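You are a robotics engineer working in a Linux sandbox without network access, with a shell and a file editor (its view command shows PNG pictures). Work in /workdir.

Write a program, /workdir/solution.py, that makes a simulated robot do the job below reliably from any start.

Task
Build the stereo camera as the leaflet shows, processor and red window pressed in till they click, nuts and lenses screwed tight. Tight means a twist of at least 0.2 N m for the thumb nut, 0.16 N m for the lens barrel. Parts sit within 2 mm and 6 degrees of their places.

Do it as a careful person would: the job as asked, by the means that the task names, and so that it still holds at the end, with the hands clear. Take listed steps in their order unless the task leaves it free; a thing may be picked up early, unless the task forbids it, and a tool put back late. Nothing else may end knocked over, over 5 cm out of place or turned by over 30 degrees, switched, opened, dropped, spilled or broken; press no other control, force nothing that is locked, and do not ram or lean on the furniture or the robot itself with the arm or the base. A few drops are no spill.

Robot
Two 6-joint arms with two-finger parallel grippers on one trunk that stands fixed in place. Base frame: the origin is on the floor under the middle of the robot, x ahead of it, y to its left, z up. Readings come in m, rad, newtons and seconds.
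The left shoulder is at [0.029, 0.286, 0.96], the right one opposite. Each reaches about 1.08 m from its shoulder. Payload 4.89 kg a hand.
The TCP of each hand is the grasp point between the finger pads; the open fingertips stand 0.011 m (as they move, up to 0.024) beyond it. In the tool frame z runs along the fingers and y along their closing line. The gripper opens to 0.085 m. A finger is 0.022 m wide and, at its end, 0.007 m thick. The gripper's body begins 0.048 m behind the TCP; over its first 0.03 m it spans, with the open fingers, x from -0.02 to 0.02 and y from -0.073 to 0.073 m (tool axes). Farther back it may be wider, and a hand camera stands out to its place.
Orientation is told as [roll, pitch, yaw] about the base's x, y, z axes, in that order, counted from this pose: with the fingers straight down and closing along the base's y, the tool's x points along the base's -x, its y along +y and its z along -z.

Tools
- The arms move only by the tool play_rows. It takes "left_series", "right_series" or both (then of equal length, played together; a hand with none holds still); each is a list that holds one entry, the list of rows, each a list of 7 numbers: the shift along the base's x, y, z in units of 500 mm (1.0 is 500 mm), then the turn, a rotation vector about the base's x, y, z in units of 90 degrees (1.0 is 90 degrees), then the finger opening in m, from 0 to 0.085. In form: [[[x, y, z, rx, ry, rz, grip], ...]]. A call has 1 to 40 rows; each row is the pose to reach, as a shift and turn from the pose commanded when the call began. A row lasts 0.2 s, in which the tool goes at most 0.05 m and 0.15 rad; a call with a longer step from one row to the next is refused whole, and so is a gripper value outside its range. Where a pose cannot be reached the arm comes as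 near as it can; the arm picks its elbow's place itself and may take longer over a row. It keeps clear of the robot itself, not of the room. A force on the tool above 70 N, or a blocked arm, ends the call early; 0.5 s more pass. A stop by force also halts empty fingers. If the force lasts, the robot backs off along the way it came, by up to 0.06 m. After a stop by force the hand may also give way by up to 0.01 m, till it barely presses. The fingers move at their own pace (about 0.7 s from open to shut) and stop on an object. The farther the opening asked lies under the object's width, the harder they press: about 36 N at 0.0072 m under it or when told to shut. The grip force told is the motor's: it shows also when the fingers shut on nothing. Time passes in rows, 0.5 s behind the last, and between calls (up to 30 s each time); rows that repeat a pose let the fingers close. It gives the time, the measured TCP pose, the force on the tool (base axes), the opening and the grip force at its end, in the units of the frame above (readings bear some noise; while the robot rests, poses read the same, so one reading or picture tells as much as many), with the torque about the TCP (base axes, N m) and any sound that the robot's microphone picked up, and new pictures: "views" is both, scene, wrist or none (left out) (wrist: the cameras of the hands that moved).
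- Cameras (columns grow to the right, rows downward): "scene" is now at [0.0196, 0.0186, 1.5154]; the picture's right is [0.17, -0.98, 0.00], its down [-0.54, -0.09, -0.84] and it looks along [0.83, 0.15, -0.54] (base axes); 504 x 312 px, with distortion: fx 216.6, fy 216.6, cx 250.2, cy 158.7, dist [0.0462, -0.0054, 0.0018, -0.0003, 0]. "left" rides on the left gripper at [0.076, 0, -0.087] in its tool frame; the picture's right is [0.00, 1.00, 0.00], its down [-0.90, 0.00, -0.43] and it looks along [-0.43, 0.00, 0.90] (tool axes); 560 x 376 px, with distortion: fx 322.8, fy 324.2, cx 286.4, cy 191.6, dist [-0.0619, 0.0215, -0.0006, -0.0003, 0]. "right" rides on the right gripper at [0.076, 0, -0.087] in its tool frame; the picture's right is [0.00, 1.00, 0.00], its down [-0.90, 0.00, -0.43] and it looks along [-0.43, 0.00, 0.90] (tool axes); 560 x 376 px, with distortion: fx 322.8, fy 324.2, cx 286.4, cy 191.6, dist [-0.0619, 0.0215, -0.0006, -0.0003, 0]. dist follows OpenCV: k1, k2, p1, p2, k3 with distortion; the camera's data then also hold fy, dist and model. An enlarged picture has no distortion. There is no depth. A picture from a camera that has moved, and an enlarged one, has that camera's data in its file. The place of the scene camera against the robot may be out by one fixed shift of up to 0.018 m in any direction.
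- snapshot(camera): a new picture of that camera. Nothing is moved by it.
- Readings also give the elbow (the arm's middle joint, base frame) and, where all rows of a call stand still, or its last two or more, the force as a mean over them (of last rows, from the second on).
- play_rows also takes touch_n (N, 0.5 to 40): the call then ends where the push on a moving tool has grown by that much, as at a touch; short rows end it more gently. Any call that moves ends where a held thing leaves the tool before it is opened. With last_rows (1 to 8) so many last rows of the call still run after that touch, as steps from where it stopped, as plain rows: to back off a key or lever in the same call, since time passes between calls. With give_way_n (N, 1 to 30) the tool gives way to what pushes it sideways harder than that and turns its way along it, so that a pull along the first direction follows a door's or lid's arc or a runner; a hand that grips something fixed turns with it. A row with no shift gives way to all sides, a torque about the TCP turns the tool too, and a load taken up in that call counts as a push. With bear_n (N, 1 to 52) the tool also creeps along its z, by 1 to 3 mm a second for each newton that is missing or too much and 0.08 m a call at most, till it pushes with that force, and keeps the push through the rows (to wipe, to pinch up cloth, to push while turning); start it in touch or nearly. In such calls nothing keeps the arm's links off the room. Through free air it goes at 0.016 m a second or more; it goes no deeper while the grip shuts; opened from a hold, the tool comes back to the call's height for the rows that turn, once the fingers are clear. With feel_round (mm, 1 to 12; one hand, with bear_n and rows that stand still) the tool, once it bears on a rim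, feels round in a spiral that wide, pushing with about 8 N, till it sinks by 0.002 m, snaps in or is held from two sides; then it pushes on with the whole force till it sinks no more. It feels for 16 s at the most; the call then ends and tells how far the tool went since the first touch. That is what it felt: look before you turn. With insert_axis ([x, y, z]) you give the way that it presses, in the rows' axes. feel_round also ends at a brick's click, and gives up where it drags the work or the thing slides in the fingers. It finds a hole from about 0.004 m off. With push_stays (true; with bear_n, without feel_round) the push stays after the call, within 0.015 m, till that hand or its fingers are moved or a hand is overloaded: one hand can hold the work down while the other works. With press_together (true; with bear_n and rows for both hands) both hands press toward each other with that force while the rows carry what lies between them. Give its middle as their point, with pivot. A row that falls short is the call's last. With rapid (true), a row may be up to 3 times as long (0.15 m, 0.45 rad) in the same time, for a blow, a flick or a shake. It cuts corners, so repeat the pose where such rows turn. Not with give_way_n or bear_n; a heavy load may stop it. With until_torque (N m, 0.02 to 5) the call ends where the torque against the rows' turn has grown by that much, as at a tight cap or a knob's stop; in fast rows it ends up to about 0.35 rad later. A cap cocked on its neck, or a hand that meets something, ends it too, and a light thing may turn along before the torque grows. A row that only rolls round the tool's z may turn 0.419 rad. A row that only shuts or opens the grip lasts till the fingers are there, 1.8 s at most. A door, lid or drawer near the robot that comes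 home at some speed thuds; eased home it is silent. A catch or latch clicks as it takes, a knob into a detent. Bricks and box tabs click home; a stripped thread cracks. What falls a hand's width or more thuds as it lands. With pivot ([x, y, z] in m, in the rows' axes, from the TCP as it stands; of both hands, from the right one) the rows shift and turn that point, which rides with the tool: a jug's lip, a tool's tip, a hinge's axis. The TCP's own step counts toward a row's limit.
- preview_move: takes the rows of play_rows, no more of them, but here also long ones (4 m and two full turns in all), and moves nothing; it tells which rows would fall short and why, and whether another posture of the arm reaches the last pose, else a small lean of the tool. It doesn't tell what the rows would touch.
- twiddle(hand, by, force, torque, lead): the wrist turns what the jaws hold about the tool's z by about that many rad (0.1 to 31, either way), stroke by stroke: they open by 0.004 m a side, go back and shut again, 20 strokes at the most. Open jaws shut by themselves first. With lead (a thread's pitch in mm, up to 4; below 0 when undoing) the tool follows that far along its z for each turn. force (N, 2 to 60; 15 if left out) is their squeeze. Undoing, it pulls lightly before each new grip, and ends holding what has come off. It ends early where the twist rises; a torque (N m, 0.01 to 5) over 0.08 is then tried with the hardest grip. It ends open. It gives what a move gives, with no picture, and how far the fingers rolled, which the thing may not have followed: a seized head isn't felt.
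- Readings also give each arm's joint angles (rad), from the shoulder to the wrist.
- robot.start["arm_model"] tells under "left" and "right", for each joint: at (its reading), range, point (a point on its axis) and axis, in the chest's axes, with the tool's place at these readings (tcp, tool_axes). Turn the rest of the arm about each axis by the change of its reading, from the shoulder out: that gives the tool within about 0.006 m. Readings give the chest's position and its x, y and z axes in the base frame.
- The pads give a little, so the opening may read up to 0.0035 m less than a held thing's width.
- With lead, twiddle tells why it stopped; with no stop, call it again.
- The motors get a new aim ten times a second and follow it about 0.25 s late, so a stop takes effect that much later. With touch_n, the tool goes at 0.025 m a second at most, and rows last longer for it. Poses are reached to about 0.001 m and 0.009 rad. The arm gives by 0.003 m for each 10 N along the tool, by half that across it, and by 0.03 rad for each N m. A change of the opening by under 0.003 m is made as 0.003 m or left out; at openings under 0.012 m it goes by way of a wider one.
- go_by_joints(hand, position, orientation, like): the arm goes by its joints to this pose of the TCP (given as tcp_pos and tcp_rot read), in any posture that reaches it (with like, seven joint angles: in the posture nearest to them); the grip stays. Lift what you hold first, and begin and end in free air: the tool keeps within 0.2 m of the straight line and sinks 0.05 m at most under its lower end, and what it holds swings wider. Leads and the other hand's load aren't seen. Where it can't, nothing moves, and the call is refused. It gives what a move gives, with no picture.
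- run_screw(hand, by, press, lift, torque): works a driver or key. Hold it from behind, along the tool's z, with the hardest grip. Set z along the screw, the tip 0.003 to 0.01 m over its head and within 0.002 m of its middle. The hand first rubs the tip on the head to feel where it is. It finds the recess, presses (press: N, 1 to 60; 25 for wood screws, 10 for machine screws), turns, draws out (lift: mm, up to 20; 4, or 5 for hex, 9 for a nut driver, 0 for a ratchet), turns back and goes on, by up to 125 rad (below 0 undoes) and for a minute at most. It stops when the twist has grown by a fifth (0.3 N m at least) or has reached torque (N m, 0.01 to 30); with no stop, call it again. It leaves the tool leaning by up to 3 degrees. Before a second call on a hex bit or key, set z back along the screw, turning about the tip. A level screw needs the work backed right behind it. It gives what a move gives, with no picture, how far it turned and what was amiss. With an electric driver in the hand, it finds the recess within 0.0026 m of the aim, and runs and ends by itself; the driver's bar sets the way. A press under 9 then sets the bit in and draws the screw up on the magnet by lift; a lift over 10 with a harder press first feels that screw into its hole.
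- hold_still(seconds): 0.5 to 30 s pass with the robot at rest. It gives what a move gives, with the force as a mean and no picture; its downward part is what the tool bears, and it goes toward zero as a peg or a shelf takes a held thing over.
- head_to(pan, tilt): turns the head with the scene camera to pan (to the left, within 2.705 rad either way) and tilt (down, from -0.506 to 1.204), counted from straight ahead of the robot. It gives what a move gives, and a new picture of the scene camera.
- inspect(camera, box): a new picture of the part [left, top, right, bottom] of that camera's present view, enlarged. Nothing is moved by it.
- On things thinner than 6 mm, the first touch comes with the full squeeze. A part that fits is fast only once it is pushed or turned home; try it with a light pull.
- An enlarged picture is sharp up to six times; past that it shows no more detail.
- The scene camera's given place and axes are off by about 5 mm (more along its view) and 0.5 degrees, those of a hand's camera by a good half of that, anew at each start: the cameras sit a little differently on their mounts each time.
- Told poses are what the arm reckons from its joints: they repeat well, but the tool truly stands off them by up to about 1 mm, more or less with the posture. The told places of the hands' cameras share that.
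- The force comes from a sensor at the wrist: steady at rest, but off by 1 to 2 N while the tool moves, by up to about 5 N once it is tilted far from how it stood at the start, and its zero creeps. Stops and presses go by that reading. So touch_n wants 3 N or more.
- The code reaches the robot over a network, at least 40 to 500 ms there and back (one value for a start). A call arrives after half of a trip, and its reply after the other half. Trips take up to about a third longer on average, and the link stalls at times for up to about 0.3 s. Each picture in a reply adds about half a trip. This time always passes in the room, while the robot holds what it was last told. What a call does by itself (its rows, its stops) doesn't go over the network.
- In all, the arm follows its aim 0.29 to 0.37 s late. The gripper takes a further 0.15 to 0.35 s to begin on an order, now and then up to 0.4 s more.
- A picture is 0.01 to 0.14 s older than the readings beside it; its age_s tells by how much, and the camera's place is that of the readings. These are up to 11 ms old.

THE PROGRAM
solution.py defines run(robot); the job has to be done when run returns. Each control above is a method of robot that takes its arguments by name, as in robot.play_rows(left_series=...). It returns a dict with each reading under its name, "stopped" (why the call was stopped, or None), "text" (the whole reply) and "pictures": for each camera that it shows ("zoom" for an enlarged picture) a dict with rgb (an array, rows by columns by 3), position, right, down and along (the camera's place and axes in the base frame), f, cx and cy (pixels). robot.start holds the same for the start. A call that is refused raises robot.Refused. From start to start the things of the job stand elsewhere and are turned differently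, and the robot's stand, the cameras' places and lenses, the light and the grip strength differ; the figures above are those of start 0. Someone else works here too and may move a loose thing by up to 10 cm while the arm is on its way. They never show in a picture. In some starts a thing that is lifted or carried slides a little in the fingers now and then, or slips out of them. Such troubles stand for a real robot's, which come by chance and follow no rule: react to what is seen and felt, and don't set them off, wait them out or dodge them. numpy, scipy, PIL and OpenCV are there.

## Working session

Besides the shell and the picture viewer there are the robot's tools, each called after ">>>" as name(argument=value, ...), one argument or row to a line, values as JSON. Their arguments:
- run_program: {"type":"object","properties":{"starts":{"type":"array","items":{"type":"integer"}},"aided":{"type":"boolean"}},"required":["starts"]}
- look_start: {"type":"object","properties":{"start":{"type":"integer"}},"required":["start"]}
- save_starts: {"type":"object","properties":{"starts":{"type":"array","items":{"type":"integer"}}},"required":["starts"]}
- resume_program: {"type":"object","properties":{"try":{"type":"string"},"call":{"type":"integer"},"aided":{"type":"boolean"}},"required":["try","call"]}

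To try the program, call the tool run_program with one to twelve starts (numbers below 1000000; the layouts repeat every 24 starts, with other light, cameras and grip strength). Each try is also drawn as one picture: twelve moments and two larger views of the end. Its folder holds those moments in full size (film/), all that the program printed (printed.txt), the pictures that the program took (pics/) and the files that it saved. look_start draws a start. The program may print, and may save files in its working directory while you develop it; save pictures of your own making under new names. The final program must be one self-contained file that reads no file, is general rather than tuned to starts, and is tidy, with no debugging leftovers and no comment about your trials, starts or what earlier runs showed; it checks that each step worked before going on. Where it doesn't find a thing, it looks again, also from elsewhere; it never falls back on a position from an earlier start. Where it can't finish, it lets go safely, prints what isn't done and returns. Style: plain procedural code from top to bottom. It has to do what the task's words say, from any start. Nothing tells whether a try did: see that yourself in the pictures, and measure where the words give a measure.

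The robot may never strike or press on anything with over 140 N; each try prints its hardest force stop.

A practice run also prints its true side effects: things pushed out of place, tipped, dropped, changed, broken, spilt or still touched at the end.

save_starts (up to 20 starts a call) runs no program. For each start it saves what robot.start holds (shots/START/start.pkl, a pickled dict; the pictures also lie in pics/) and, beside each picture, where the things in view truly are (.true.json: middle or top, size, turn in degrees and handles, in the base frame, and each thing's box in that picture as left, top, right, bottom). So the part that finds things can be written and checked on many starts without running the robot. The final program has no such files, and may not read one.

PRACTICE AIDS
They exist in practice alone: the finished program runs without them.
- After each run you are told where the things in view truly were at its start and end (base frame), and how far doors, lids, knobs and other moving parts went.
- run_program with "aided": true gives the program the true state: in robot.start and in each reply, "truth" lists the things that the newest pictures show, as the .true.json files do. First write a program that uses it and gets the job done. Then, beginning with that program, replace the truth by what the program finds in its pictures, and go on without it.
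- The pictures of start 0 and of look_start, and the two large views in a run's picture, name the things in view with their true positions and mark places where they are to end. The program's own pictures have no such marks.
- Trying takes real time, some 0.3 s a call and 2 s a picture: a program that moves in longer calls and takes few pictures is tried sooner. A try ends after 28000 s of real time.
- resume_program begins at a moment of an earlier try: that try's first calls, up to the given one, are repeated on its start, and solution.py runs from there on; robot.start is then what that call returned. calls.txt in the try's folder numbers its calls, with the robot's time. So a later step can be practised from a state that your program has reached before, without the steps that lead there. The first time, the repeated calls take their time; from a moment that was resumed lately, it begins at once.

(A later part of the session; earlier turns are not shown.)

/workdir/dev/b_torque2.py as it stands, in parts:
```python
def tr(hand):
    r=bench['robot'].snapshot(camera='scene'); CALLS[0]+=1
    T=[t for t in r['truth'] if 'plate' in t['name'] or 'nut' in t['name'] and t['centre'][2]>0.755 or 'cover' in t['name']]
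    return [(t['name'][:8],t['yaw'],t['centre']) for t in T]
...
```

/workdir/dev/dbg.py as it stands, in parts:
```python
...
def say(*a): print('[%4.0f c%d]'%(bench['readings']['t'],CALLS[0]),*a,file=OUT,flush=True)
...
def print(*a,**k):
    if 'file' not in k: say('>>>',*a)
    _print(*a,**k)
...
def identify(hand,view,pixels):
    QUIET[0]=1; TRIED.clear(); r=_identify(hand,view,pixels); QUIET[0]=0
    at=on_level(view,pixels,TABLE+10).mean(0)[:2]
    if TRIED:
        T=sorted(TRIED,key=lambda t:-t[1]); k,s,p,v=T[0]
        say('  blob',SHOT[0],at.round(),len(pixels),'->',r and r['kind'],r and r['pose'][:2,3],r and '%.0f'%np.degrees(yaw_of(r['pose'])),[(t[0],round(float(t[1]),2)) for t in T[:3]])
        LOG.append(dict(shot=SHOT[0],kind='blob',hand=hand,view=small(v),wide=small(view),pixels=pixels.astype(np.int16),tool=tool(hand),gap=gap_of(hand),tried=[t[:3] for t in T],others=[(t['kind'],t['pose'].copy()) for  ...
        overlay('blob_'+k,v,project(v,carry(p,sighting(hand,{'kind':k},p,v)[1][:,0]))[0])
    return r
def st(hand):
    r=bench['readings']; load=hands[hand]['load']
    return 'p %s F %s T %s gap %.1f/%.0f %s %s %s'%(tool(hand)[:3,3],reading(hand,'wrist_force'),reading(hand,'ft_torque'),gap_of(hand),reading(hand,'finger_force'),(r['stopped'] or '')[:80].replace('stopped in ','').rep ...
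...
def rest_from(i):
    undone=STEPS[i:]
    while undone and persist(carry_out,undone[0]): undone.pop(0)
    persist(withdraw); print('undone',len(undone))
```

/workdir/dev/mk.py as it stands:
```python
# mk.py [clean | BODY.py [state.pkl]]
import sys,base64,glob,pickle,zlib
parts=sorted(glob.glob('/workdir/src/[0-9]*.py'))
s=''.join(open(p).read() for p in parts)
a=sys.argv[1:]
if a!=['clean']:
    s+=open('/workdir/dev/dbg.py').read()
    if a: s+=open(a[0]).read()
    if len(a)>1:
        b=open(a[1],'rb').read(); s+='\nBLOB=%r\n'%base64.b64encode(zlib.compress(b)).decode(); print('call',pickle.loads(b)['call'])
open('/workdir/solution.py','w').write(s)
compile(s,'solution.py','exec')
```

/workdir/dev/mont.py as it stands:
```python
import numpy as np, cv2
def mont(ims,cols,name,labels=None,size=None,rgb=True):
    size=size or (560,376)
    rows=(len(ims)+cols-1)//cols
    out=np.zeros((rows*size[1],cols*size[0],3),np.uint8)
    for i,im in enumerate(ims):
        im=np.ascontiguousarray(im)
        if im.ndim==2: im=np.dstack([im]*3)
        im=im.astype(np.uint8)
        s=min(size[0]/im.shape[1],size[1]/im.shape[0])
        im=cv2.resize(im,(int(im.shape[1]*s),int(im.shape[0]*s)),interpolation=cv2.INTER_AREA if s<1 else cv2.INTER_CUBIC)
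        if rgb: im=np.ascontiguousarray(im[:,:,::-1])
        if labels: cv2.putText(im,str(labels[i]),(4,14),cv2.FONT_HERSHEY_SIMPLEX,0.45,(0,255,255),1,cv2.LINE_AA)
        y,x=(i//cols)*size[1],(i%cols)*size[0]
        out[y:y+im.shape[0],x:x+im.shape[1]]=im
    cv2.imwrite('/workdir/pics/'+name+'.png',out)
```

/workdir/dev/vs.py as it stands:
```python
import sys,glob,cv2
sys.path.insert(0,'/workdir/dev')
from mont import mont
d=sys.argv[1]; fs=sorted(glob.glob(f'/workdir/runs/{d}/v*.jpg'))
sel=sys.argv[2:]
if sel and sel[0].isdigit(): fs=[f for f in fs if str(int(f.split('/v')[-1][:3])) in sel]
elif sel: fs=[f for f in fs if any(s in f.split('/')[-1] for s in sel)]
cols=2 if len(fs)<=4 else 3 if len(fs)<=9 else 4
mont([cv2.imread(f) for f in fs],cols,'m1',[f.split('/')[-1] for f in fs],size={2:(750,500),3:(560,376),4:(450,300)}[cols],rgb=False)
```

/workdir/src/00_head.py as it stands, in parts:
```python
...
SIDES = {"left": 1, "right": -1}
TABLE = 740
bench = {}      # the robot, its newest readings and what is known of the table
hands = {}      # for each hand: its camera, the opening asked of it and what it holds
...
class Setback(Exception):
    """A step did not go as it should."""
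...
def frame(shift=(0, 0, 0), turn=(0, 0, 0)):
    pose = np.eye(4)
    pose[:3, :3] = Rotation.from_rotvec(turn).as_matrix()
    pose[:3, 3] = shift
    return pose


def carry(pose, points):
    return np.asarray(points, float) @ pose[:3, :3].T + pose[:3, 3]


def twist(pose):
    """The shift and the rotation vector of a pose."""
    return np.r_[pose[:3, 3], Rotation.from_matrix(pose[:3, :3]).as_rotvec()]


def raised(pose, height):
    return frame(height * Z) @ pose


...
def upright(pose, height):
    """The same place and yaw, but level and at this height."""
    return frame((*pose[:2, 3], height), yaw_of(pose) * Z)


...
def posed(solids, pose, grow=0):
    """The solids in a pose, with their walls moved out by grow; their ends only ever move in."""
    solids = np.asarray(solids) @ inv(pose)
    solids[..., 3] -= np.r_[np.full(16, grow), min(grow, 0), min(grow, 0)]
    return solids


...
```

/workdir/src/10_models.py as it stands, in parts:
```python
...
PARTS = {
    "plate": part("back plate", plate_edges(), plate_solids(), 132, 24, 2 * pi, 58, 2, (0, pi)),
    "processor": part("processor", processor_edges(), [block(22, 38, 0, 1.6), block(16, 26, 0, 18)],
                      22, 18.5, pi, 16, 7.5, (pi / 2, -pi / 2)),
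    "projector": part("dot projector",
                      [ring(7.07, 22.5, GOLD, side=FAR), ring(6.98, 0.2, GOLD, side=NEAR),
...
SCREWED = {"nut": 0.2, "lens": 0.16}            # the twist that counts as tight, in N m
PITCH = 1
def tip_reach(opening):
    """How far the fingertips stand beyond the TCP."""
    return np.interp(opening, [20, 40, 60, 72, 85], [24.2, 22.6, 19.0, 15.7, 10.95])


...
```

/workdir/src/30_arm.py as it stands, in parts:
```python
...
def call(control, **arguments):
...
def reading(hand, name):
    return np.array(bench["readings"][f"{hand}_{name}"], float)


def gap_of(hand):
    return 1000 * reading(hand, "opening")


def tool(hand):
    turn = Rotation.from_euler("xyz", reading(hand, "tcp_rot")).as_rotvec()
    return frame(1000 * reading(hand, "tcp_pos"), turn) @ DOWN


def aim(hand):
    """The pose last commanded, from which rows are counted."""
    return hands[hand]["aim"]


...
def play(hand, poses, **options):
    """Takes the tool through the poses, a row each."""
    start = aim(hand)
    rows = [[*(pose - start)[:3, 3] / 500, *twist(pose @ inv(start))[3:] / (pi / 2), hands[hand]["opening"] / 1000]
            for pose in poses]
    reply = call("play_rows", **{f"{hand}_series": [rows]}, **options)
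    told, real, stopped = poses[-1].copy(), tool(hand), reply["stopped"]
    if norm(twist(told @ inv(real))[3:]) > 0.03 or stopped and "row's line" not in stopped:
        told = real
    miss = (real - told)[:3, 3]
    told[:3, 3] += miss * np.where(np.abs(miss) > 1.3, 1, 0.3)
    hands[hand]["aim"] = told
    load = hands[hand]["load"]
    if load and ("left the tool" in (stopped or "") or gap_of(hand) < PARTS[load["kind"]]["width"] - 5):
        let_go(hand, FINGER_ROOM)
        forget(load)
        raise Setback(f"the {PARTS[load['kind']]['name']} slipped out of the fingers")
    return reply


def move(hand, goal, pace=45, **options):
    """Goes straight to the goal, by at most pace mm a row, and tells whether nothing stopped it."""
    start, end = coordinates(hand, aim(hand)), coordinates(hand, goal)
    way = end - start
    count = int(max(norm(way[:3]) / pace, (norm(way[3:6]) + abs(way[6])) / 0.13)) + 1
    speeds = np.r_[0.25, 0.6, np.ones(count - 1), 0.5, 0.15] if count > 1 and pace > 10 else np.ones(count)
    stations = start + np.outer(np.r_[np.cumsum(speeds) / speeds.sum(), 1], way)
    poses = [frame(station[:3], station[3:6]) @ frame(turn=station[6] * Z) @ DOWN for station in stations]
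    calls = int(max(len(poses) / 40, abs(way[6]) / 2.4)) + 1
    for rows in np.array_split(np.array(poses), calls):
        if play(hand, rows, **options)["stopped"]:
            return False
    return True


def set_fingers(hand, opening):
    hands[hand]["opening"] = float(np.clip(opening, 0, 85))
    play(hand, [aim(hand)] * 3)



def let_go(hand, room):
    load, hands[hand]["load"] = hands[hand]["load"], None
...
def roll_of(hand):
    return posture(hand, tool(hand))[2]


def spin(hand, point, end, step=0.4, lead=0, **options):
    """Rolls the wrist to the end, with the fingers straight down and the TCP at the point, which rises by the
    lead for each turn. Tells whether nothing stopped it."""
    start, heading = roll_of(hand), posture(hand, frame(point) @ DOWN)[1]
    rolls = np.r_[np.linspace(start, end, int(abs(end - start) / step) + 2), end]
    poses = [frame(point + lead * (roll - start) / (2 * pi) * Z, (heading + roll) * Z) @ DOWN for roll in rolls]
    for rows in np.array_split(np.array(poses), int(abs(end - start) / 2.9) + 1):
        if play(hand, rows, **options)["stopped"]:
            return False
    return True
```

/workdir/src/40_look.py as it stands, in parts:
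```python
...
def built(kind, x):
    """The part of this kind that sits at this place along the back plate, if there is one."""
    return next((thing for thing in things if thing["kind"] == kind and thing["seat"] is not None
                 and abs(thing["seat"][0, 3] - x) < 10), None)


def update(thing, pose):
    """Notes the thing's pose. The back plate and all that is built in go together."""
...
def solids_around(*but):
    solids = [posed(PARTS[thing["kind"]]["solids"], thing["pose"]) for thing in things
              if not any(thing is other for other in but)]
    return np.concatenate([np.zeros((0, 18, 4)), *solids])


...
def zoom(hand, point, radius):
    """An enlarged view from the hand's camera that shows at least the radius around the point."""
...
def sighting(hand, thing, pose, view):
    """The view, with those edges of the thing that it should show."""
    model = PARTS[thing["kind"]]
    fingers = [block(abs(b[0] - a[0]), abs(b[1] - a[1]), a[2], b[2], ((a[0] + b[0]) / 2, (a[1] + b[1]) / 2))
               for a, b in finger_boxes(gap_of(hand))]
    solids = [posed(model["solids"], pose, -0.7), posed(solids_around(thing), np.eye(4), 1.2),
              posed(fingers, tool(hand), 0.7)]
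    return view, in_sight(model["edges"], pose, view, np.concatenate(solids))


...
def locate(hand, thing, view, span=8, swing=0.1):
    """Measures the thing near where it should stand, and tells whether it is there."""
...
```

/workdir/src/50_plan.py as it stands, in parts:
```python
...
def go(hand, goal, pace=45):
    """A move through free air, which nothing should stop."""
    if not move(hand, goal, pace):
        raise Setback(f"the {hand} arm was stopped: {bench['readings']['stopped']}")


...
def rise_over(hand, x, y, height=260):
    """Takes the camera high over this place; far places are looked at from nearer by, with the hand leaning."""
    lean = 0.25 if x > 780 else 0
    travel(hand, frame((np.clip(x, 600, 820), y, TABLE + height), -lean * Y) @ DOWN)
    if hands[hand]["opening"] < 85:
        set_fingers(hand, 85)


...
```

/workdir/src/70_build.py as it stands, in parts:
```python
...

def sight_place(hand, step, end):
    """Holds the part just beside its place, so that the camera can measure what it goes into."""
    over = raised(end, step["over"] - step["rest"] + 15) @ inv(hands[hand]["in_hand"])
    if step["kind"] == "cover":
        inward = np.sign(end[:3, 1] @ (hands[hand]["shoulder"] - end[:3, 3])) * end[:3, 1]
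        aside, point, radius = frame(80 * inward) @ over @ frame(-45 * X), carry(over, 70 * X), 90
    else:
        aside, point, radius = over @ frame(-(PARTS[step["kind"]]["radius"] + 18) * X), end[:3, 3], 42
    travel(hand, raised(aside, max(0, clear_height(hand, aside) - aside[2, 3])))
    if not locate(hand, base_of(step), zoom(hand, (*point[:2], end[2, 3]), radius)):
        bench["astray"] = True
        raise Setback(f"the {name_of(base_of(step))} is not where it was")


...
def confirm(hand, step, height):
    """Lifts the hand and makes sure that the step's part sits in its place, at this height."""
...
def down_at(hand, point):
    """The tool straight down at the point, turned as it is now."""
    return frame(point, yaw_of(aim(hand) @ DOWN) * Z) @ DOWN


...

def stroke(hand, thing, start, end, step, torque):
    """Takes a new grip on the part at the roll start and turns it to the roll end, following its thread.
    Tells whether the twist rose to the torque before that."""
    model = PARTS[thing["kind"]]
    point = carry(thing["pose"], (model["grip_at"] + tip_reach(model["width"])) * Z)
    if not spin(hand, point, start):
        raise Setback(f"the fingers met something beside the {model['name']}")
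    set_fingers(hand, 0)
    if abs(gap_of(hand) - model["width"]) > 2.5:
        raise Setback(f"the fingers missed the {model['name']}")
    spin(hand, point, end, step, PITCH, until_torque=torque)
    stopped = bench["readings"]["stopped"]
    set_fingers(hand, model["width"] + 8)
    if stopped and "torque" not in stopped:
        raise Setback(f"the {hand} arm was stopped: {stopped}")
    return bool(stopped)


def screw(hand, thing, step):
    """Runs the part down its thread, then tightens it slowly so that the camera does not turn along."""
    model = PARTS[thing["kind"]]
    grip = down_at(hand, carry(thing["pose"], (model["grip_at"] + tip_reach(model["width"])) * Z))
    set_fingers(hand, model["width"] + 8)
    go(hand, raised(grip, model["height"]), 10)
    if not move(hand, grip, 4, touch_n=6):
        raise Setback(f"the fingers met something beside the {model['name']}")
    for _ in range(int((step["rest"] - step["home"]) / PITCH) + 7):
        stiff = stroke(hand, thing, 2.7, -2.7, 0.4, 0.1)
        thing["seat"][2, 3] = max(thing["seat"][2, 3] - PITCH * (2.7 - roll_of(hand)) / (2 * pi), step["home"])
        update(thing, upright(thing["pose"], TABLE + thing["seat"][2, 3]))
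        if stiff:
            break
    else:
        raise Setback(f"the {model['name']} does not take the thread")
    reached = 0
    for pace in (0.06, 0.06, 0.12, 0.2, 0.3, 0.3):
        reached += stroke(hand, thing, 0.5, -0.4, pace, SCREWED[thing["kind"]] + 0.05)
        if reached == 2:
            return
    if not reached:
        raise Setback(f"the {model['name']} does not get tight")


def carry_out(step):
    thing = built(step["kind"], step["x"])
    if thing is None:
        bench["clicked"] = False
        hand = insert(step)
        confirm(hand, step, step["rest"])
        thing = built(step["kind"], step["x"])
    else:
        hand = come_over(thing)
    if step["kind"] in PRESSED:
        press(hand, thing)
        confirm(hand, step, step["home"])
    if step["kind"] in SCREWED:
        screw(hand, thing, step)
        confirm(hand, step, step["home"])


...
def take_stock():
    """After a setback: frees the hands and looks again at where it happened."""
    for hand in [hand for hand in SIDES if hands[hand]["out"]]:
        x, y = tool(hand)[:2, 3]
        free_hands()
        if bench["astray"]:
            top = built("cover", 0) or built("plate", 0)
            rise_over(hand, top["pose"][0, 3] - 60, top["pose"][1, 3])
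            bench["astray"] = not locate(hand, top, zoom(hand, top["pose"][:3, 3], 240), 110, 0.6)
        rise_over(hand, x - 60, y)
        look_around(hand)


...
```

```bash
cd /workdir; python3 - <<'EOF'
s=open('dev/b_torque.py').read()
s=s[:s.index('def exp')]+'''def steps(hand,thing,start,step,n,down=0.3):
    model=PARTS[thing['kind']]
    point = carry(thing["pose"], (model["grip_at"]+ tip_reach(model["width"])) * Z)
    spin(hand,point,start); spin(hand,point,start); T0=reading(hand,'ft_torque')[2]; set_fingers(hand,0)
    a=aim(hand); say('EXP open %.2f'%T0,st(hand))
    for k in range(1,n+1):
        play(hand,[raised(a@frame(turn=k*step*Z),-down)]); m='EXP k %d rolled %.1f F %s T %s'%(k,np.degrees(start-roll_of(hand)),reading(hand,'wrist_force'),reading(hand,'ft_torque'))
        t=tr(hand); r=call('hold_still',seconds=0.5)
        say(m,'later %.2f'%reading(hand,'ft_torque')[2],t)
    set_fingers(hand,model['width']+8)
def body(robot):
    thing=built('nut',113); hand=[h for h in SIDES if hands[h]['out']][0]
    steps(hand,thing,-0.3,-0.04,7)
    steps(hand,thing,0.3,0.04,24)
    steps(hand,thing,-0.3,-0.04,10)
'''
open('dev/b_torque2.py','w').write(s)
EOF
python3 dev/mk.py dev/b_torque2.py runs/025_start2/state_down_c267.pkl
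```

```text
call 267
```

>>> resume_program(
  try="025_start2",
  call=267,
  aided=true,
)

```text
start 2: the program ran to its end; ended at 548 s after 135 calls; force stops 0; side effects: none; picture: runs/028_start2/film.png
truly, at the start (base frame, m): back plate middle [0.776, 0.258, 0.752], turned 79.0 degrees; sensor board middle [0.678, 0.325, 0.747], turned 118.0 degrees; filter cell middle [0.707, 0.445, 0.747], turned 59.0 degrees; sensor board middle [0.647, -0.24, 0.747], turned 7.0 degrees; filter cell middle [0.654, 0.175, 0.747], turned -49.0 degrees; dot projector middle [0.726, -0.173, 0.752], turned -31.0 degrees; front cover middle [0.911, 0.097, 0.757], turned 88.0 degrees; processor module middle [0.857, 0.429, 0.749], turned -100.0 degrees; thumb nut middle [0.911, 0.327, 0.747], turned 56.0 degrees; thumb nut middle [0.762, -0.217, 0.747], turned 82.0 degrees; projector window middle [0.711, -0.001, 0.748], turned -56.0 degrees; lens barrel middle [0.92, 0.434, 0.756], turned -161.0 degrees; lens barrel middle [0.647, 0.048, 0.756], turned -138.0 degrees
truly, at the end (base frame, m): back plate middle [0.775, 0.257, 0.752], turned 78.0 degrees; front cover middle [0.775, 0.257, 0.768], turned 78.0 degrees; thumb nut middle [0.798, 0.368, 0.762], turned 105.0 degrees; thumb nut middle [0.762, -0.217, 0.747], turned 82.0 degrees; projector window middle [0.711, -0.001, 0.748], turned -56.0 degrees; lens barrel middle [0.647, 0.048, 0.756], turned -138.0 degrees
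```

```bash
cd /workdir; grep -h "EXP\|down \[\|>>>" runs/028_start*/trace.txt | grep -v "left {" | sed "s/, \[0.[0-9]*, 0.[0-9]*, 0.7[0-9]*\]//g; s/('front co', [0-9.]*), //; s/^[^E]*EXP//" | cut -c1-200
```

```text
 open -0.02 p [798.4 368.1 782.9] F [-0.7 -0.7 -0.4] T [-0.01 -0.11 -0.03] gap 26.0/22   
 k 1 rolled -2.4 F [-0.1 -0.1 -0.6] T [-0.02 -0.02 -0.09] later -0.06 [('back pla', 78.0), ('thumb nu', 103.0)]
 k 2 rolled -4.8 F [ 0. -1.  0.] T [ 0.12  0.02 -0.07] later -0.04 [('back pla', 78.0), ('thumb nu', 106.0)]
 k 3 rolled -7.1 F [ 0.3 -0.5 -0.8] T [ 0.05  0.06 -0.07] later -0.04 [('back pla', 78.0), ('thumb nu', 108.0)]
 k 4 rolled -9.5 F [-0.6  0.1 -1.1] T [-0.03 -0.07 -0.08] later -0.05 [('back pla', 78.0), ('thumb nu', 110.0)]
 k 5 rolled -11.7 F [-0.5 -0.7 -0.5] T [ 0.04 -0.07 -0.08] later -0.05 [('back pla', 78.0), ('thumb nu', 112.0)]
 k 6 rolled -13.9 F [-0.5 -0.1  2.6] T [-0.02  0.01 -0.06] later -0.05 [('back pla', 78.0), ('thumb nu', 115.0)]
 k 7 rolled -16.3 F [-0.4 -0.1  2. ] T [-0.02 -0.01 -0.05] later -0.04 [('back pla', 78.0), ('thumb nu', 117.0)]
 open -0.03 p [798.6 368.2 782.9] F [-0.2 -0.1 -0.3] T [-0.03 -0.03 -0.04] gap 26.0/22   
 k 1 rolled 1.7 F [ 0.4 -0.2  0. ] T [0.01 0.04 0.02] later 0.01 [('back pla', 78.0), ('thumb nu', 115.0)]
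 k 2 rolled 4.0 F [-0.7 -0.1  2.1] T [ 0.04 -0.01  0.03] later 0.00 [('back pla', 78.0), ('thumb nu', 113.0)]
 k 3 rolled 6.1 F [ 1.9 -0.2  2.1] T [-0.02 -0.1   0.03] later -0.01 [('back pla', 79.0), ('thumb nu', 110.0)]
 k 4 rolled 8.8 F [0.7 0.1 2.7] T [ 0.   -0.01  0.03] later 0.00 [('back pla', 79.0), ('thumb nu', 108.0)]
 k 5 rolled 11.0 F [0.1 0.8 3.1] T [-0.04 -0.04  0.04] later 0.00 [('back pla', 79.0), ('thumb nu', 106.0)]
 k 6 rolled 13.1 F [ 0.6 -0.1  2.4] T [ 0.07 -0.01  0.04] later 0.00 [('back pla', 79.0), ('thumb nu', 104.0)]
 k 7 rolled 15.6 F [ 0.2 -0.3  2.3] T [ 0.03 -0.06  0.06] later 0.02 [('back pla', 79.0), ('thumb nu', 101.0)]
 k 8 rolled 17.7 F [-0.2 -0.4  2.5] T [ 0.13 -0.1   0.06] later 0.01 [('back pla', 79.0), ('thumb nu', 99.0)]
 k 9 rolled 20.1 F [0.  2.3 3.4] T [0.09 0.03 0.09] later 0.03 [('back pla', 79.0), ('thumb nu', 97.0)]
 k 10 rolled 22.3 F [ 1.2 -0.1  2.7] T [0.02 0.05 0.1 ] later 0.02 [('back pla', 79.0), ('thumb nu', 97.0)]
 k 11 rolled 24.8 F [-2.6  0.2  3. ] T [-0.02 -0.06  0.08] later 0.02 [('back pla', 79.0), ('thumb nu', 97.0)]
 k 12 rolled 26.9 F [-0.2  0.3  2.7] T [ 0.02 -0.05  0.08] later 0.01 [('back pla', 79.0), ('thumb nu', 97.0)]
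 k 13 rolled 29.3 F [0.5 0.  2.4] T [-0.03 -0.08  0.11] later 0.00 [('back pla', 79.0), ('thumb nu', 96.0)]
 k 14 rolled 31.3 F [0.5 0.2 3.3] T [-0.02  0.03  0.1 ] later 0.04 [('back pla', 79.0), ('thumb nu', 95.0)]
 k 15 rolled 33.7 F [ 0.4 -0.3  2.4] T [0.1  0.02 0.15] later 0.02 [('back pla', 79.0), ('thumb nu', 93.0)]
 k 16 rolled 35.9 F [ 0.  -0.1  2.4] T [ 0.01 -0.03  0.16] later 0.05 [('back pla', 79.0), ('thumb nu', 92.0)]
 k 17 rolled 38.0 F [ 0.6 -0.3  2.5] T [0.03 0.05 0.19] later 0.06 [('back pla', 79.0), ('thumb nu', 91.0)]
 k 18 rolled 40.5 F [ 0.1 -0.8 -0.5] T [-0.08  0.08  0.13] later 0.01 [('back pla', 78.0), ('thumb nu', 89.0)]
 k 19 rolled 42.7 F [-0.4  0.   0. ] T [-0.03 -0.02  0.14] later 0.04 [('back pla', 78.0), ('thumb nu', 88.0)]
 k 20 rolled 45.3 F [-1.1 -0.6  0.4] T [ 0.01 -0.08  0.12] later 0.06 [('back pla', 78.0), ('thumb nu', 87.0)]
 k 21 rolled 47.3 F [ 0.1 -1.9 -0.4] T [-0.01 -0.05  0.12] later 0.06 [('back pla', 78.0), ('thumb nu', 86.0)]
 k 22 rolled 49.7 F [-0.3  0.2 -0.2] T [-0.05 -0.1   0.14] later 0.04 [('back pla', 78.0), ('thumb nu', 85.0)]
 k 23 rolled 52.2 F [ 1.4  1.2 -0.1] T [-0.05 -0.06  0.13] later 0.02 [('back pla', 78.0), ('thumb nu', 85.0)]
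 k 24 rolled 54.5 F [ 0.9 -0.7 -0.5] T [ 0.01 -0.03  0.08] later 0.02 [('back pla', 78.0), ('thumb nu', 85.0)]
 open -0.01 p [798.3 368.1 783.5] F [-0.3  0.3 -0.2] T [-0.09 -0.1  -0.01] gap 26.0/22   
 k 1 rolled -2.5 F [-1.  -0.1  2.5] T [-0.02 -0.11 -0.18] later -0.04 [('back pla', 78.0), ('thumb nu', 86.0)]
 k 2 rolled -4.7 F [-1.4 -0.4  3.4] T [ 0.03 -0.12 -0.2 ] later -0.04 [('back pla', 78.0), ('thumb nu', 87.0)]
 k 3 rolled -6.9 F [0.  0.  2.5] T [-0.01 -0.09 -0.09] later -0.09 [('back pla', 78.0), ('thumb nu', 89.0)]
 k 4 rolled -9.4 F [ 0.  -0.1  2.9] T [ 0.08  0.   -0.21] later -0.05 [('back pla', 78.0), ('thumb nu', 91.0)]
 k 5 rolled -11.4 F [-1.  -0.1  3.5] T [-0.01 -0.16 -0.18] later -0.06 [('back pla', 78.0), ('thumb nu', 93.0)]
 k 6 rolled -13.9 F [0.1 0.4 2.6] T [-0.04 -0.01 -0.14] later -0.07 [('back pla', 78.0), ('thumb nu', 96.0)]
 k 7 rolled -16.1 F [-0.3 -0.1  2.9] T [ 0.02 -0.04 -0.1 ] later -0.05 [('back pla', 78.0), ('thumb nu', 98.0)]
 k 8 rolled -18.7 F [0.  0.  2.8] T [-0.03 -0.03 -0.1 ] later -0.05 [('back pla', 78.0), ('thumb nu', 100.0)]
 k 9 rolled -20.7 F [-0.2  0.2  3.4] T [-0.02 -0.04 -0.09] later -0.06 [('back pla', 78.0), ('thumb nu', 102.0)]
 k 10 rolled -23.4 F [-0.8 -0.3  2.9] T [ 0.05 -0.13 -0.1 ] later -0.07 [('back pla', 78.0), ('thumb nu', 105.0)]
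```

```bash
cd /workdir; export OMP_NUM_THREADS=1; python3 dev/vs.py 024_start9 108 75 70 68; python3 -c "
import cv2
a=cv2.imread('runs/026_start2/film.png'); print(a.shape); cv2.imwrite('pics/m2.png',a[-int(a.shape[0]*0.42):])"
```

```text
(1000, 1280, 3)
```

View /workdir/pics/m1.png

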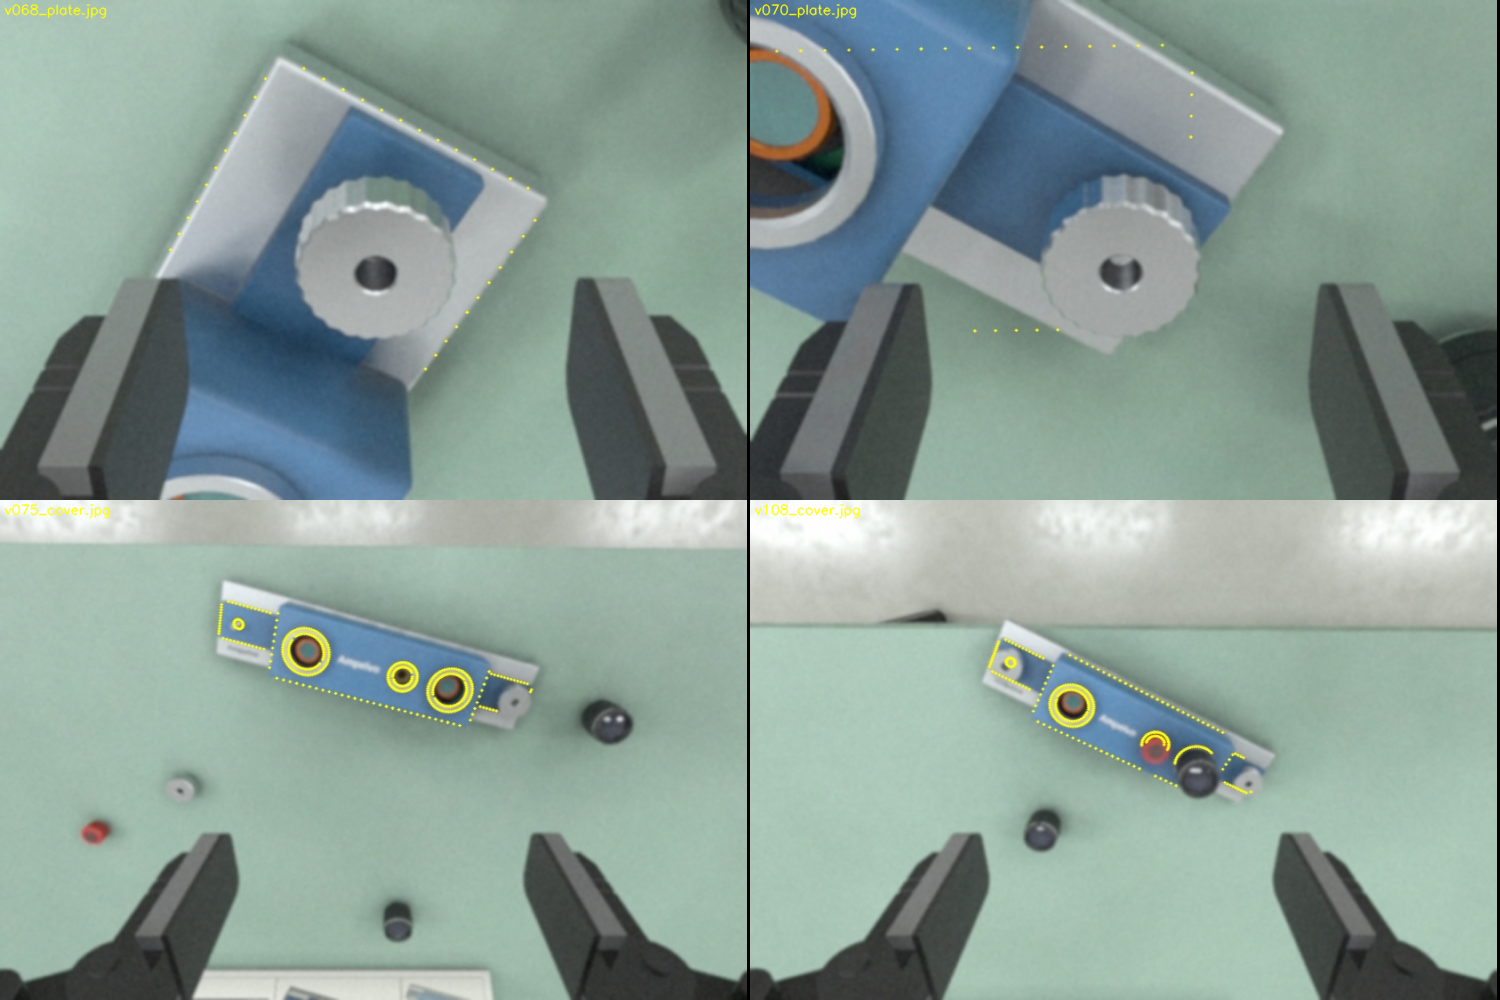

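View /workdir/pics/m2.png

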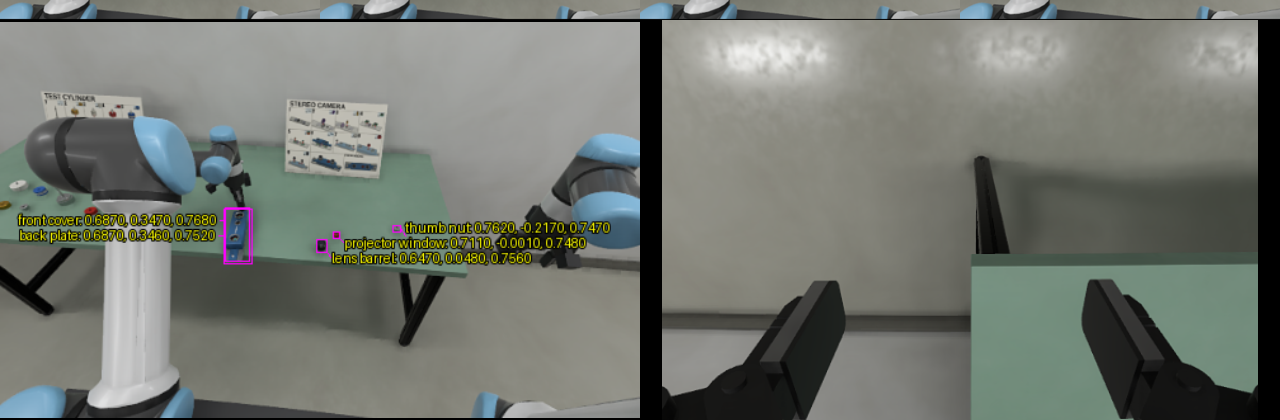

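```bash
cd /workdir; python3 - <<'EOF'
def sub(f,a,b):
    s=open(f).read(); assert s.count(a)==1,(f,a,s.count(a)); open(f,'w').write(s.replace(a,b))
def cut(f,a,b,new):
    s=open(f).read(); i=s.index(a); j=s.index(b,i+1) if b else len(s); open(f,'w').write(s[:i]+new+s[j:])
sub('src/30_arm.py','''    start = aim(hand)
    rows = [[*(pose - start)[:3, 3] / 500, *twist(pose @ inv(start))[3:] / (pi / 2), hands[hand]["opening"] / 1000]
            for pose in poses]
''','''    start, turn, rows = aim(hand), np.zeros(3), []
    for pose in poses:
        short = twist(pose @ inv(start))[3:]
        turn = short if norm(short - turn) < pi else short * (1 - 2 * pi / norm(short))
        rows.append([*(pose - start)[:3, 3] / 500, *turn / (pi / 2), hands[hand]["opening"] / 1000])
''')
sub('src/30_arm.py','''    calls = int(max(len(poses) / 40, abs(way[6]) / 2.4)) + 1
    for rows in np.array_split(np.array(poses), calls):
''','''    for rows in np.array_split(np.array(poses), len(poses) // 41 + 1):
''')
sub('src/30_arm.py','''aim(hand)] * 3)



def''','''aim(hand)] * 3)


def''')
cut('src/30_arm.py','def spin(',None,'''def spin(hand, start, end, pace, lead=0, **options):
    """From the start pose, rolls the wrist to the end by at most pace a row, rising by the lead for each turn.
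    Tells what stopped it, if anything."""
    angle = end - roll_of(hand)
    speeds = np.r_[0, 0, np.minimum([0.05, 0.15, 0.3], pace), np.full(int(abs(angle) / pace), pace)]
    turns = angle * np.cumsum(speeds) / speeds.sum()
    poses = [raised(start @ frame(turn=-turn * Z), lead * turn / (2 * pi)) for turn in turns]
    return play(hand, poses, **options)["stopped"]


''')
sub('src/40_look.py','''    solids = [posed(model["solids"], pose, -0.7), posed(solids_around(thing), np.eye(4), 1.2),
              posed(fingers, tool(hand), 0.7)]
''','''    solids = [posed(model["solids"], pose, -0.7), posed(fingers, tool(hand), 0.7)]
    for other in things:
        if other is not thing:
            joined = thing["seat"] is not None and other["seat"] is not None
            place = pose @ inv(thing["seat"]) @ other["seat"] if joined else other["pose"]
            solids.append(posed(PARTS[other["kind"]]["solids"], place, 1.2))
''')
cut('src/70_build.py','def stroke(','def carry_out','''def stroke(hand, thing, angle, pace, torque, push=0):
    """Takes a new grip on the part and turns it clockwise by the angle, following its thread and bearing down
    with the push, as a share of the grip. Tells whether the twist rose to the torque before the end."""
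    model = PARTS[thing["kind"]]
    point = carry(thing["pose"], (model["grip_at"] + tip_reach(model["width"]) + (3 if push else 0)) * Z)
    if spin(hand, down_at(hand, point), angle / 2, 0.4):
        raise Setback(f"the fingers met something beside the {model['name']}")
    set_fingers(hand, 0)
    if abs(gap_of(hand) - model["width"]) > 2.5:
        raise Setback(f"the fingers missed the {model['name']}")
    bearing = {"bear_n": push * float(reading(hand, "finger_force"))} if push else {}
    stopped = spin(hand, raised(aim(hand), -0.4), -angle / 2, pace, PITCH, until_torque=torque, **bearing)
    set_fingers(hand, model["width"] + 8)
    if stopped and "torque" not in stopped:
        raise Setback(f"the {hand} arm was stopped: {stopped}")
    return bool(stopped)


def screw(hand, thing, step):
    """Runs the part down its thread and tightens it, bearing down so that the camera does not turn along."""
    model, tight = PARTS[thing["kind"]], SCREWED[thing["kind"]]
    grip = down_at(hand, carry(thing["pose"], (model["grip_at"] + tip_reach(model["width"])) * Z))
    set_fingers(hand, model["width"] + 8)
    go(hand, raised(grip, model["height"]), 10)
    if not move(hand, grip, 4, touch_n=6):
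        raise Setback(f"the fingers met something beside the {model['name']}")
    for _ in range(int((step["rest"] - step["home"]) / PITCH) + 7):
        stiff = stroke(hand, thing, 5.4, 0.4, 0.1)
        thing["seat"][2, 3] = max(thing["seat"][2, 3] - PITCH * (2.7 - roll_of(hand)) / (2 * pi), step["home"])
        update(thing, upright(thing["pose"], TABLE + thing["seat"][2, 3]))
        if stiff and any(stroke(hand, thing, 0.7, 0.05, tight + 0.02, 0.3) for _ in range(3)):
            stroke(hand, thing, 0.55, 0.07, tight + 0.12, 0.3)
            return
    raise Setback(f"the {model['name']} does not get tight")


''')
sub('src/70_build.py','''        screw(hand, thing, step)
        confirm(hand, step, step["home"])
''','''        screw(hand, thing, step)
        confirm(hand, step, step["home"])
        find_work(hand)
''')
sub('src/70_build.py','''def sight_place(''','''def find_work(hand):
    """Looks from high up for where the camera lies now."""
    top = built("cover", 0) or built("plate", 0)
    rise_over(hand, top["pose"][0, 3] - 60, top["pose"][1, 3], 200)
    view = zoom(hand, top["pose"][:3, 3], 240)
    bench["astray"] = not (locate(hand, top, view) or locate(hand, top, view, 120, 0.7))


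def sight_place(''')
cut('src/70_build.py','''            top = built("cover", 0) or built("plate", 0)
            rise_over(hand, top["pose"][0, 3] - 60, top["pose"][1, 3])
''','        rise_over(hand, x - 60, y)','            find_work(hand)\n')
s=open('dev/dbg.py').read().replace("sighting(hand,{'kind':k},p,v)","sighting(hand,{'kind':k,'seat':None},p,v)"); open('dev/dbg.py','w').write(s)
s=open('dev/b_torque.py').read()
s=s[:s.index('def exp')]+'''
_stroke=stroke
def stroke(hand,*a):
    r=_stroke(hand,*a); say('EXP',a[1:],r,tool(hand)[:3,3],tr(hand)); return r
def body(robot):
    thing=built('nut',113); hand=[h for h in SIDES if hands[h]['out']][0]
    set_fingers(hand,0); say(spin(hand,aim(hand),roll_of(hand)+2.5,0.4,1)); set_fingers(hand,33.5)
    go(hand,raised(aim(hand),20)); thing['seat'][2,3]+=0.4
    rest_from(7)
'''
open('dev/b_torque2.py','w').write(s)
EOF
python3 dev/mk.py dev/b_torque2.py runs/025_start2/state_down_c267.pkl
```

```text
call 267
```

>>> resume_program(
  try="025_start2",
  call=267,
  aided=true,
)

```text
start 2: the program ran to its end; ended at 964 s after 271 calls; force stops 0; side effects: none; picture: runs/029_start2/film.png
truly, at the start (base frame, m): back plate middle [0.776, 0.258, 0.752], turned 79.0 degrees; sensor board middle [0.678, 0.325, 0.747], turned 118.0 degrees; filter cell middle [0.707, 0.445, 0.747], turned 59.0 degrees; sensor board middle [0.647, -0.24, 0.747], turned 7.0 degrees; filter cell middle [0.654, 0.175, 0.747], turned -49.0 degrees; dot projector middle [0.726, -0.173, 0.752], turned -31.0 degrees; front cover middle [0.911, 0.097, 0.757], turned 88.0 degrees; processor module middle [0.857, 0.429, 0.749], turned -100.0 degrees; thumb nut middle [0.911, 0.327, 0.747], turned 56.0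 degrees; thumb nut middle [0.762, -0.217, 0.747], turned 82.0 degrees; projector window middle [0.711, -0.001, 0.748], turned -56.0 degrees; lens barrel middle [0.92, 0.434, 0.756], turned -161.0 degrees; lens barrel middle [0.647, 0.048, 0.756], turned -138.0 degrees
truly, at the end (base frame, m): back plate middle [0.775, 0.256, 0.752], turned 77.0 degrees; front cover middle [0.775, 0.256, 0.767], turned 77.0 degrees; thumb nut middle [0.8, 0.366, 0.762], turned 81.0 degrees; thumb nut middle [0.75, 0.146, 0.762], turned 99.0 degrees; projector window middle [0.779, 0.273, 0.787], turned 22.0 degrees; lens barrel middle [0.762, 0.203, 0.796], turned -167.0 degrees; lens barrel middle [0.788, 0.31, 0.796], turned -113.0 degrees
undone 0
```

```bash
cd /workdir; cat > dev/tr.sh <<'EOF'
#!/bin/bash
# tr.sh RUN : compact trace
sed -E 's/row [0-9]+ \([a-z]+ hand\): the torque grew by the amount asked; the commanded[a-z ]*/TRIG/; s/row [0-9]+ \([a-z]+ hand\): the force on the tool changed by as much as was( a| as| ask)? */TOUCH /; s/, \[0.[0-9]+, 0.[0-9]+, 0.7[0-9]+\]//g; s/\(.front co., [0-9.-]+\), //; s/array//g; s/  +/ /g; s/([0-9]\.[0-9]{2})[0-9]+/\1/g' /workdir/runs/$1/trace.txt | cut -c1-${W:-200}
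EOF
chmod +x dev/tr.sh; dev/tr.sh 029_start2 | grep "EXP\|>>>\|===\|bear_n\|see.*cover" 
```

```text
[ 445 c271] === step 7 nut 113
[ 465 c283] EXP (5.4, 0.4, 0.1) True [798.3 367.8 782.8] [('back pla', 78.0), ('thumb nu', 86.0)]
[ 475 c286] left {'until_torque': 0.22, 'bear_n': 6.33} p [798.9 367.8 783.4] F [-0.9 -0.2 0.7] T [ 0.05 -0.13 -0.15] gap 25.5/22 row 15 (left hand): the torque grew by the amount asked; the commande 
[ 477 c288] EXP (0.7, 0.05, 0.22, 0.3) True [798.8 367.8 783.4] [('back pla', 78.0), ('thumb nu', 84.0)]
[ 485 c291] left {'until_torque': 0.32, 'bear_n': 6.45} p [798.8 367.8 784. ] F [2.6 0.4 3.9] T [-0.08 0.03 0.11] gap 26.0/22 roll -0.27
[ 487 c293] EXP (0.55, 0.07, 0.32, 0.3) False [798.8 367.8 784.1] [('back pla', 78.0), ('thumb nu', 82.0)]
[ 496 c300] see 3 cover share 0.99 n 457 d [-0.23 0.95 -0.11] [-0.05 0. -0.28] at [775.04 257. 749.89]
[ 496 c300] === step 8 nut -113
[ 548 c329] EXP (5.4, 0.4, 0.1) False [751.8 146.2 788.5] [('back pla', 78.0), ('thumb nu', 82.0), ('thumb nu', 166.0)]
[ 561 c334] EXP (5.4, 0.4, 0.1) False [751.6 145.7 786.6] [('back pla', 78.0), ('thumb nu', 82.0), ('thumb nu', -143.0)]
[ 574 c339] EXP (5.4, 0.4, 0.1) False [752.3 146.5 786.2] [('back pla', 78.0), ('thumb nu', 82.0), ('thumb nu', -92.0)]
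[ 586 c344] EXP (5.4, 0.4, 0.1) False [751.2 145.5 786. ] [('back pla', 78.0), ('thumb nu', 82.0), ('thumb nu', -43.0)]
[ 599 c349] EXP (5.4, 0.4, 0.1) False [751.8 146.5 783.8] [('back pla', 78.0), ('thumb nu', 82.0), ('thumb nu', 7.0)]
[ 611 c354] EXP (5.4, 0.4, 0.1) False [751.5 146. 783. ] [('back pla', 78.0), ('thumb nu', 82.0), ('thumb nu', 57.0)]
[ 624 c359] EXP (5.4, 0.4, 0.1) True [751.7 146.2 782.9] [('back pla', 78.0), ('thumb nu', 82.0), ('thumb nu', 120.0)]
[ 636 c362] right {'until_torque': 0.22, 'bear_n': 6.54} p [752.1 146.3 785. ] F [-0.3 0. 1.6] T [-0.05 -0.02 -0.12] gap 25.5/22 row 17 (right hand): the torque grew by the amount asked; the command r
[ 637 c364] EXP (0.7, 0.05, 0.22, 0.3) True [752.1 146.4 785. ] [('back pla', 78.0), ('thumb nu', 82.0), ('thumb nu', 101.0)]
[ 646 c367] right {'until_torque': 0.32, 'bear_n': 6.56} p [752.5 146.4 783.6] F [ 2.6 -0.1 6.3] T [-0.01 0.07 0.17] gap 26.0/22 roll -0.27
[ 648 c369] EXP (0.55, 0.07, 0.32, 0.3) False [752.4 146.4 783.6] [('back pla', 78.0), ('thumb nu', 82.0), ('thumb nu', 100.0)]
[ 656 c376] see 13 cover share 0.99 n 308 d [-0.53 0.58 -0.02] [-0.06 -0.04 0.11] at [774.49 256.17 749.98]
[ 656 c376] === step 9 window 18
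[ 680 c387] see 16 cover share 0.93 n 163 d [ 0.26 -0.79 0.14] [ 0.1 0.02 -0.03] at [775.32 256.25 750.14]
[ 693 c397] see 19 cover share 0.94 n 155 d [-0.2 0.08 0.1 ] [ 0.01 -0. -0.07] at [775.2 256.07 750.1 ]
[ 702 c401] left {'bear_n': 26} p [779.3 273.6 818.7] F [-7.3 0.7 26.9] T [ 0.02 0.14 -0.01] gap 0.0/12 roll 1.13
[ 707 c405] see 21 cover share 0.90 n 142 d [ 0.33 -0.03 0.1 ] [ 0.05 0.07 -0.01] at [775.3 256.39 750.1 ]
[ 707 c405] === step 10 lens 55
[ 727 c416] see 25 cover share 0.89 n 159 d [ 0.12 0.02 -0.18] [ 0.07 0.09 -0.08] at [775.3 256.51 749.82]
[ 741 c426] see 28 cover share 1.00 n 62 d [0.07 0.65 0.09] [-0.06 -0.01 0.21] at [774.68 256.72 750.09]
[ 759 c434] EXP (5.4, 0.4, 0.1) False [786.6 310.5 821.6] [('back pla', 78.0), ('thumb nu', 82.0), ('thumb nu', 100.0)]
[ 771 c439] EXP (5.4, 0.4, 0.1) False [786.5 310.5 820.9] [('back pla', 78.0), ('thumb nu', 82.0), ('thumb nu', 100.0)]
[ 784 c444] EXP (5.4, 0.4, 0.1) False [786.3 310.5 820.3] [('back pla', 78.0), ('thumb nu', 82.0), ('thumb nu', 100.0)]
[ 797 c449] EXP (5.4, 0.4, 0.1) False [786.4 310.4 819.7] [('back pla', 78.0), ('thumb nu', 82.0), ('thumb nu', 100.0)]
[ 808 c454] EXP (5.4, 0.4, 0.1) True [786.4 310.4 819.3] [('back pla', 78.0), ('thumb nu', 82.0), ('thumb nu', 100.0)]
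[ 814 c457] left {'until_torque': 0.18, 'bear_n': 6.54} p [786.8 310.3 822.5] F [-0.1 0.4 0.1] T [-0.02 0.03 -0.23] gap 32.5/22 TRIG0.33
[ 816 c459] EXP (0.7, 0.05, 0.18, 0.3) True [786.8 310.3 822.5] [('back pla', 78.0), ('thumb nu', 82.0), ('thumb nu', 100.0)]
[ 821 c462] left {'until_torque': 0.28, 'bear_n': 6.56} p [786.5 310.7 821.6] F [0.2 0.6 0.7] T [-0.09 0.04 -0.3 ] gap 32.5/21 TRIG0.17
[ 823 c464] EXP (0.55, 0.07, 0.28, 0.3) True [786.4 310.7 821.6] [('back pla', 78.0), ('thumb nu', 82.0), ('thumb nu', 100.0)]
[ 827 c467] see 30 cover share 1.00 n 36 d [ 0.09 -0.17 -0.06] [0.02 0.03 0.07] at [774.83 256.78 749.94]
[ 832 c471] see 32 cover share 0.97 n 226 d [-0.65 0.72 -0.03] [-0.01 0.03 -0.08] at [773.99 256.3 749.97]
[ 832 c471] === step 11 lens -55
[ 851 c481] see 35 cover share 0.87 n 162 d [ 0.6 -0.47 -0.23] [ 0.03 -0.06 0.26] at [774.58 256.79 749.77]
[ 865 c491] see 38 cover share 0.99 n 69 d [-0.21 0.26 0.05] [-0.12 -0.1 0.08] at [774.28 256.63 750.05]
[ 882 c499] EXP (5.4, 0.4, 0.1) False [762.6 202.6 821.3] [('back pla', 78.0), ('thumb nu', 82.0), ('thumb nu', 100.0)]
[ 896 c504] EXP (5.4, 0.4, 0.1) False [762.6 202.5 820.8] [('back pla', 78.0), ('thumb nu', 82.0), ('thumb nu', 100.0)]
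[ 910 c509] EXP (5.4, 0.4, 0.1) False [762.6 202.7 819.8] [('back pla', 78.0), ('thumb nu', 82.0), ('thumb nu', 100.0)]
[ 924 c514] EXP (5.4, 0.4, 0.1) False [763.3 202.9 819. ] [('back pla', 78.0), ('thumb nu', 82.0), ('thumb nu', 100.0)]
[ 935 c519] EXP (5.4, 0.4, 0.1) True [762.5 202.7 818.9] [('back pla', 77.0), ('thumb nu', 81.0), ('thumb nu', 99.0)]
[ 941 c522] left {'until_torque': 0.18, 'bear_n': 6.6} p [762.3 202.7 822.6] F [ 0. 0.1 -0.3] T [ 0.02 -0.02 -0.24] gap 32.5/22 TRIG0.29
[ 943 c524] EXP (0.7, 0.05, 0.18, 0.3) True [762.3 202.7 822.6] [('back pla', 77.0), ('thumb nu', 81.0), ('thumb nu', 99.0)]
[ 948 c527] left {'until_torque': 0.28, 'bear_n': 6.75} p [763.6 202.9 821.5] F [-0.4 0.3 -0.2] T [-0.05 -0.02 -0.19] gap 32.5/22 TRIG0.15
[ 950 c529] EXP (0.55, 0.07, 0.28, 0.3) True [763.6 202.9 821.5] [('back pla', 77.0), ('thumb nu', 81.0), ('thumb nu', 99.0)]
[ 954 c532] see 40 cover share 0.93 n 57 d [-0.17 -0.27 0.03] [ 0.02 -0.2 -0.99] at [774.42 256.37 750.03]
[ 959 c536] see 42 cover share 1.00 n 102 d [-0.46 0.01 -0.04] [-0. -0.01 -0.12] at [774.31 255.92 749.96]
[ 964 c538] >>> undone 0
```

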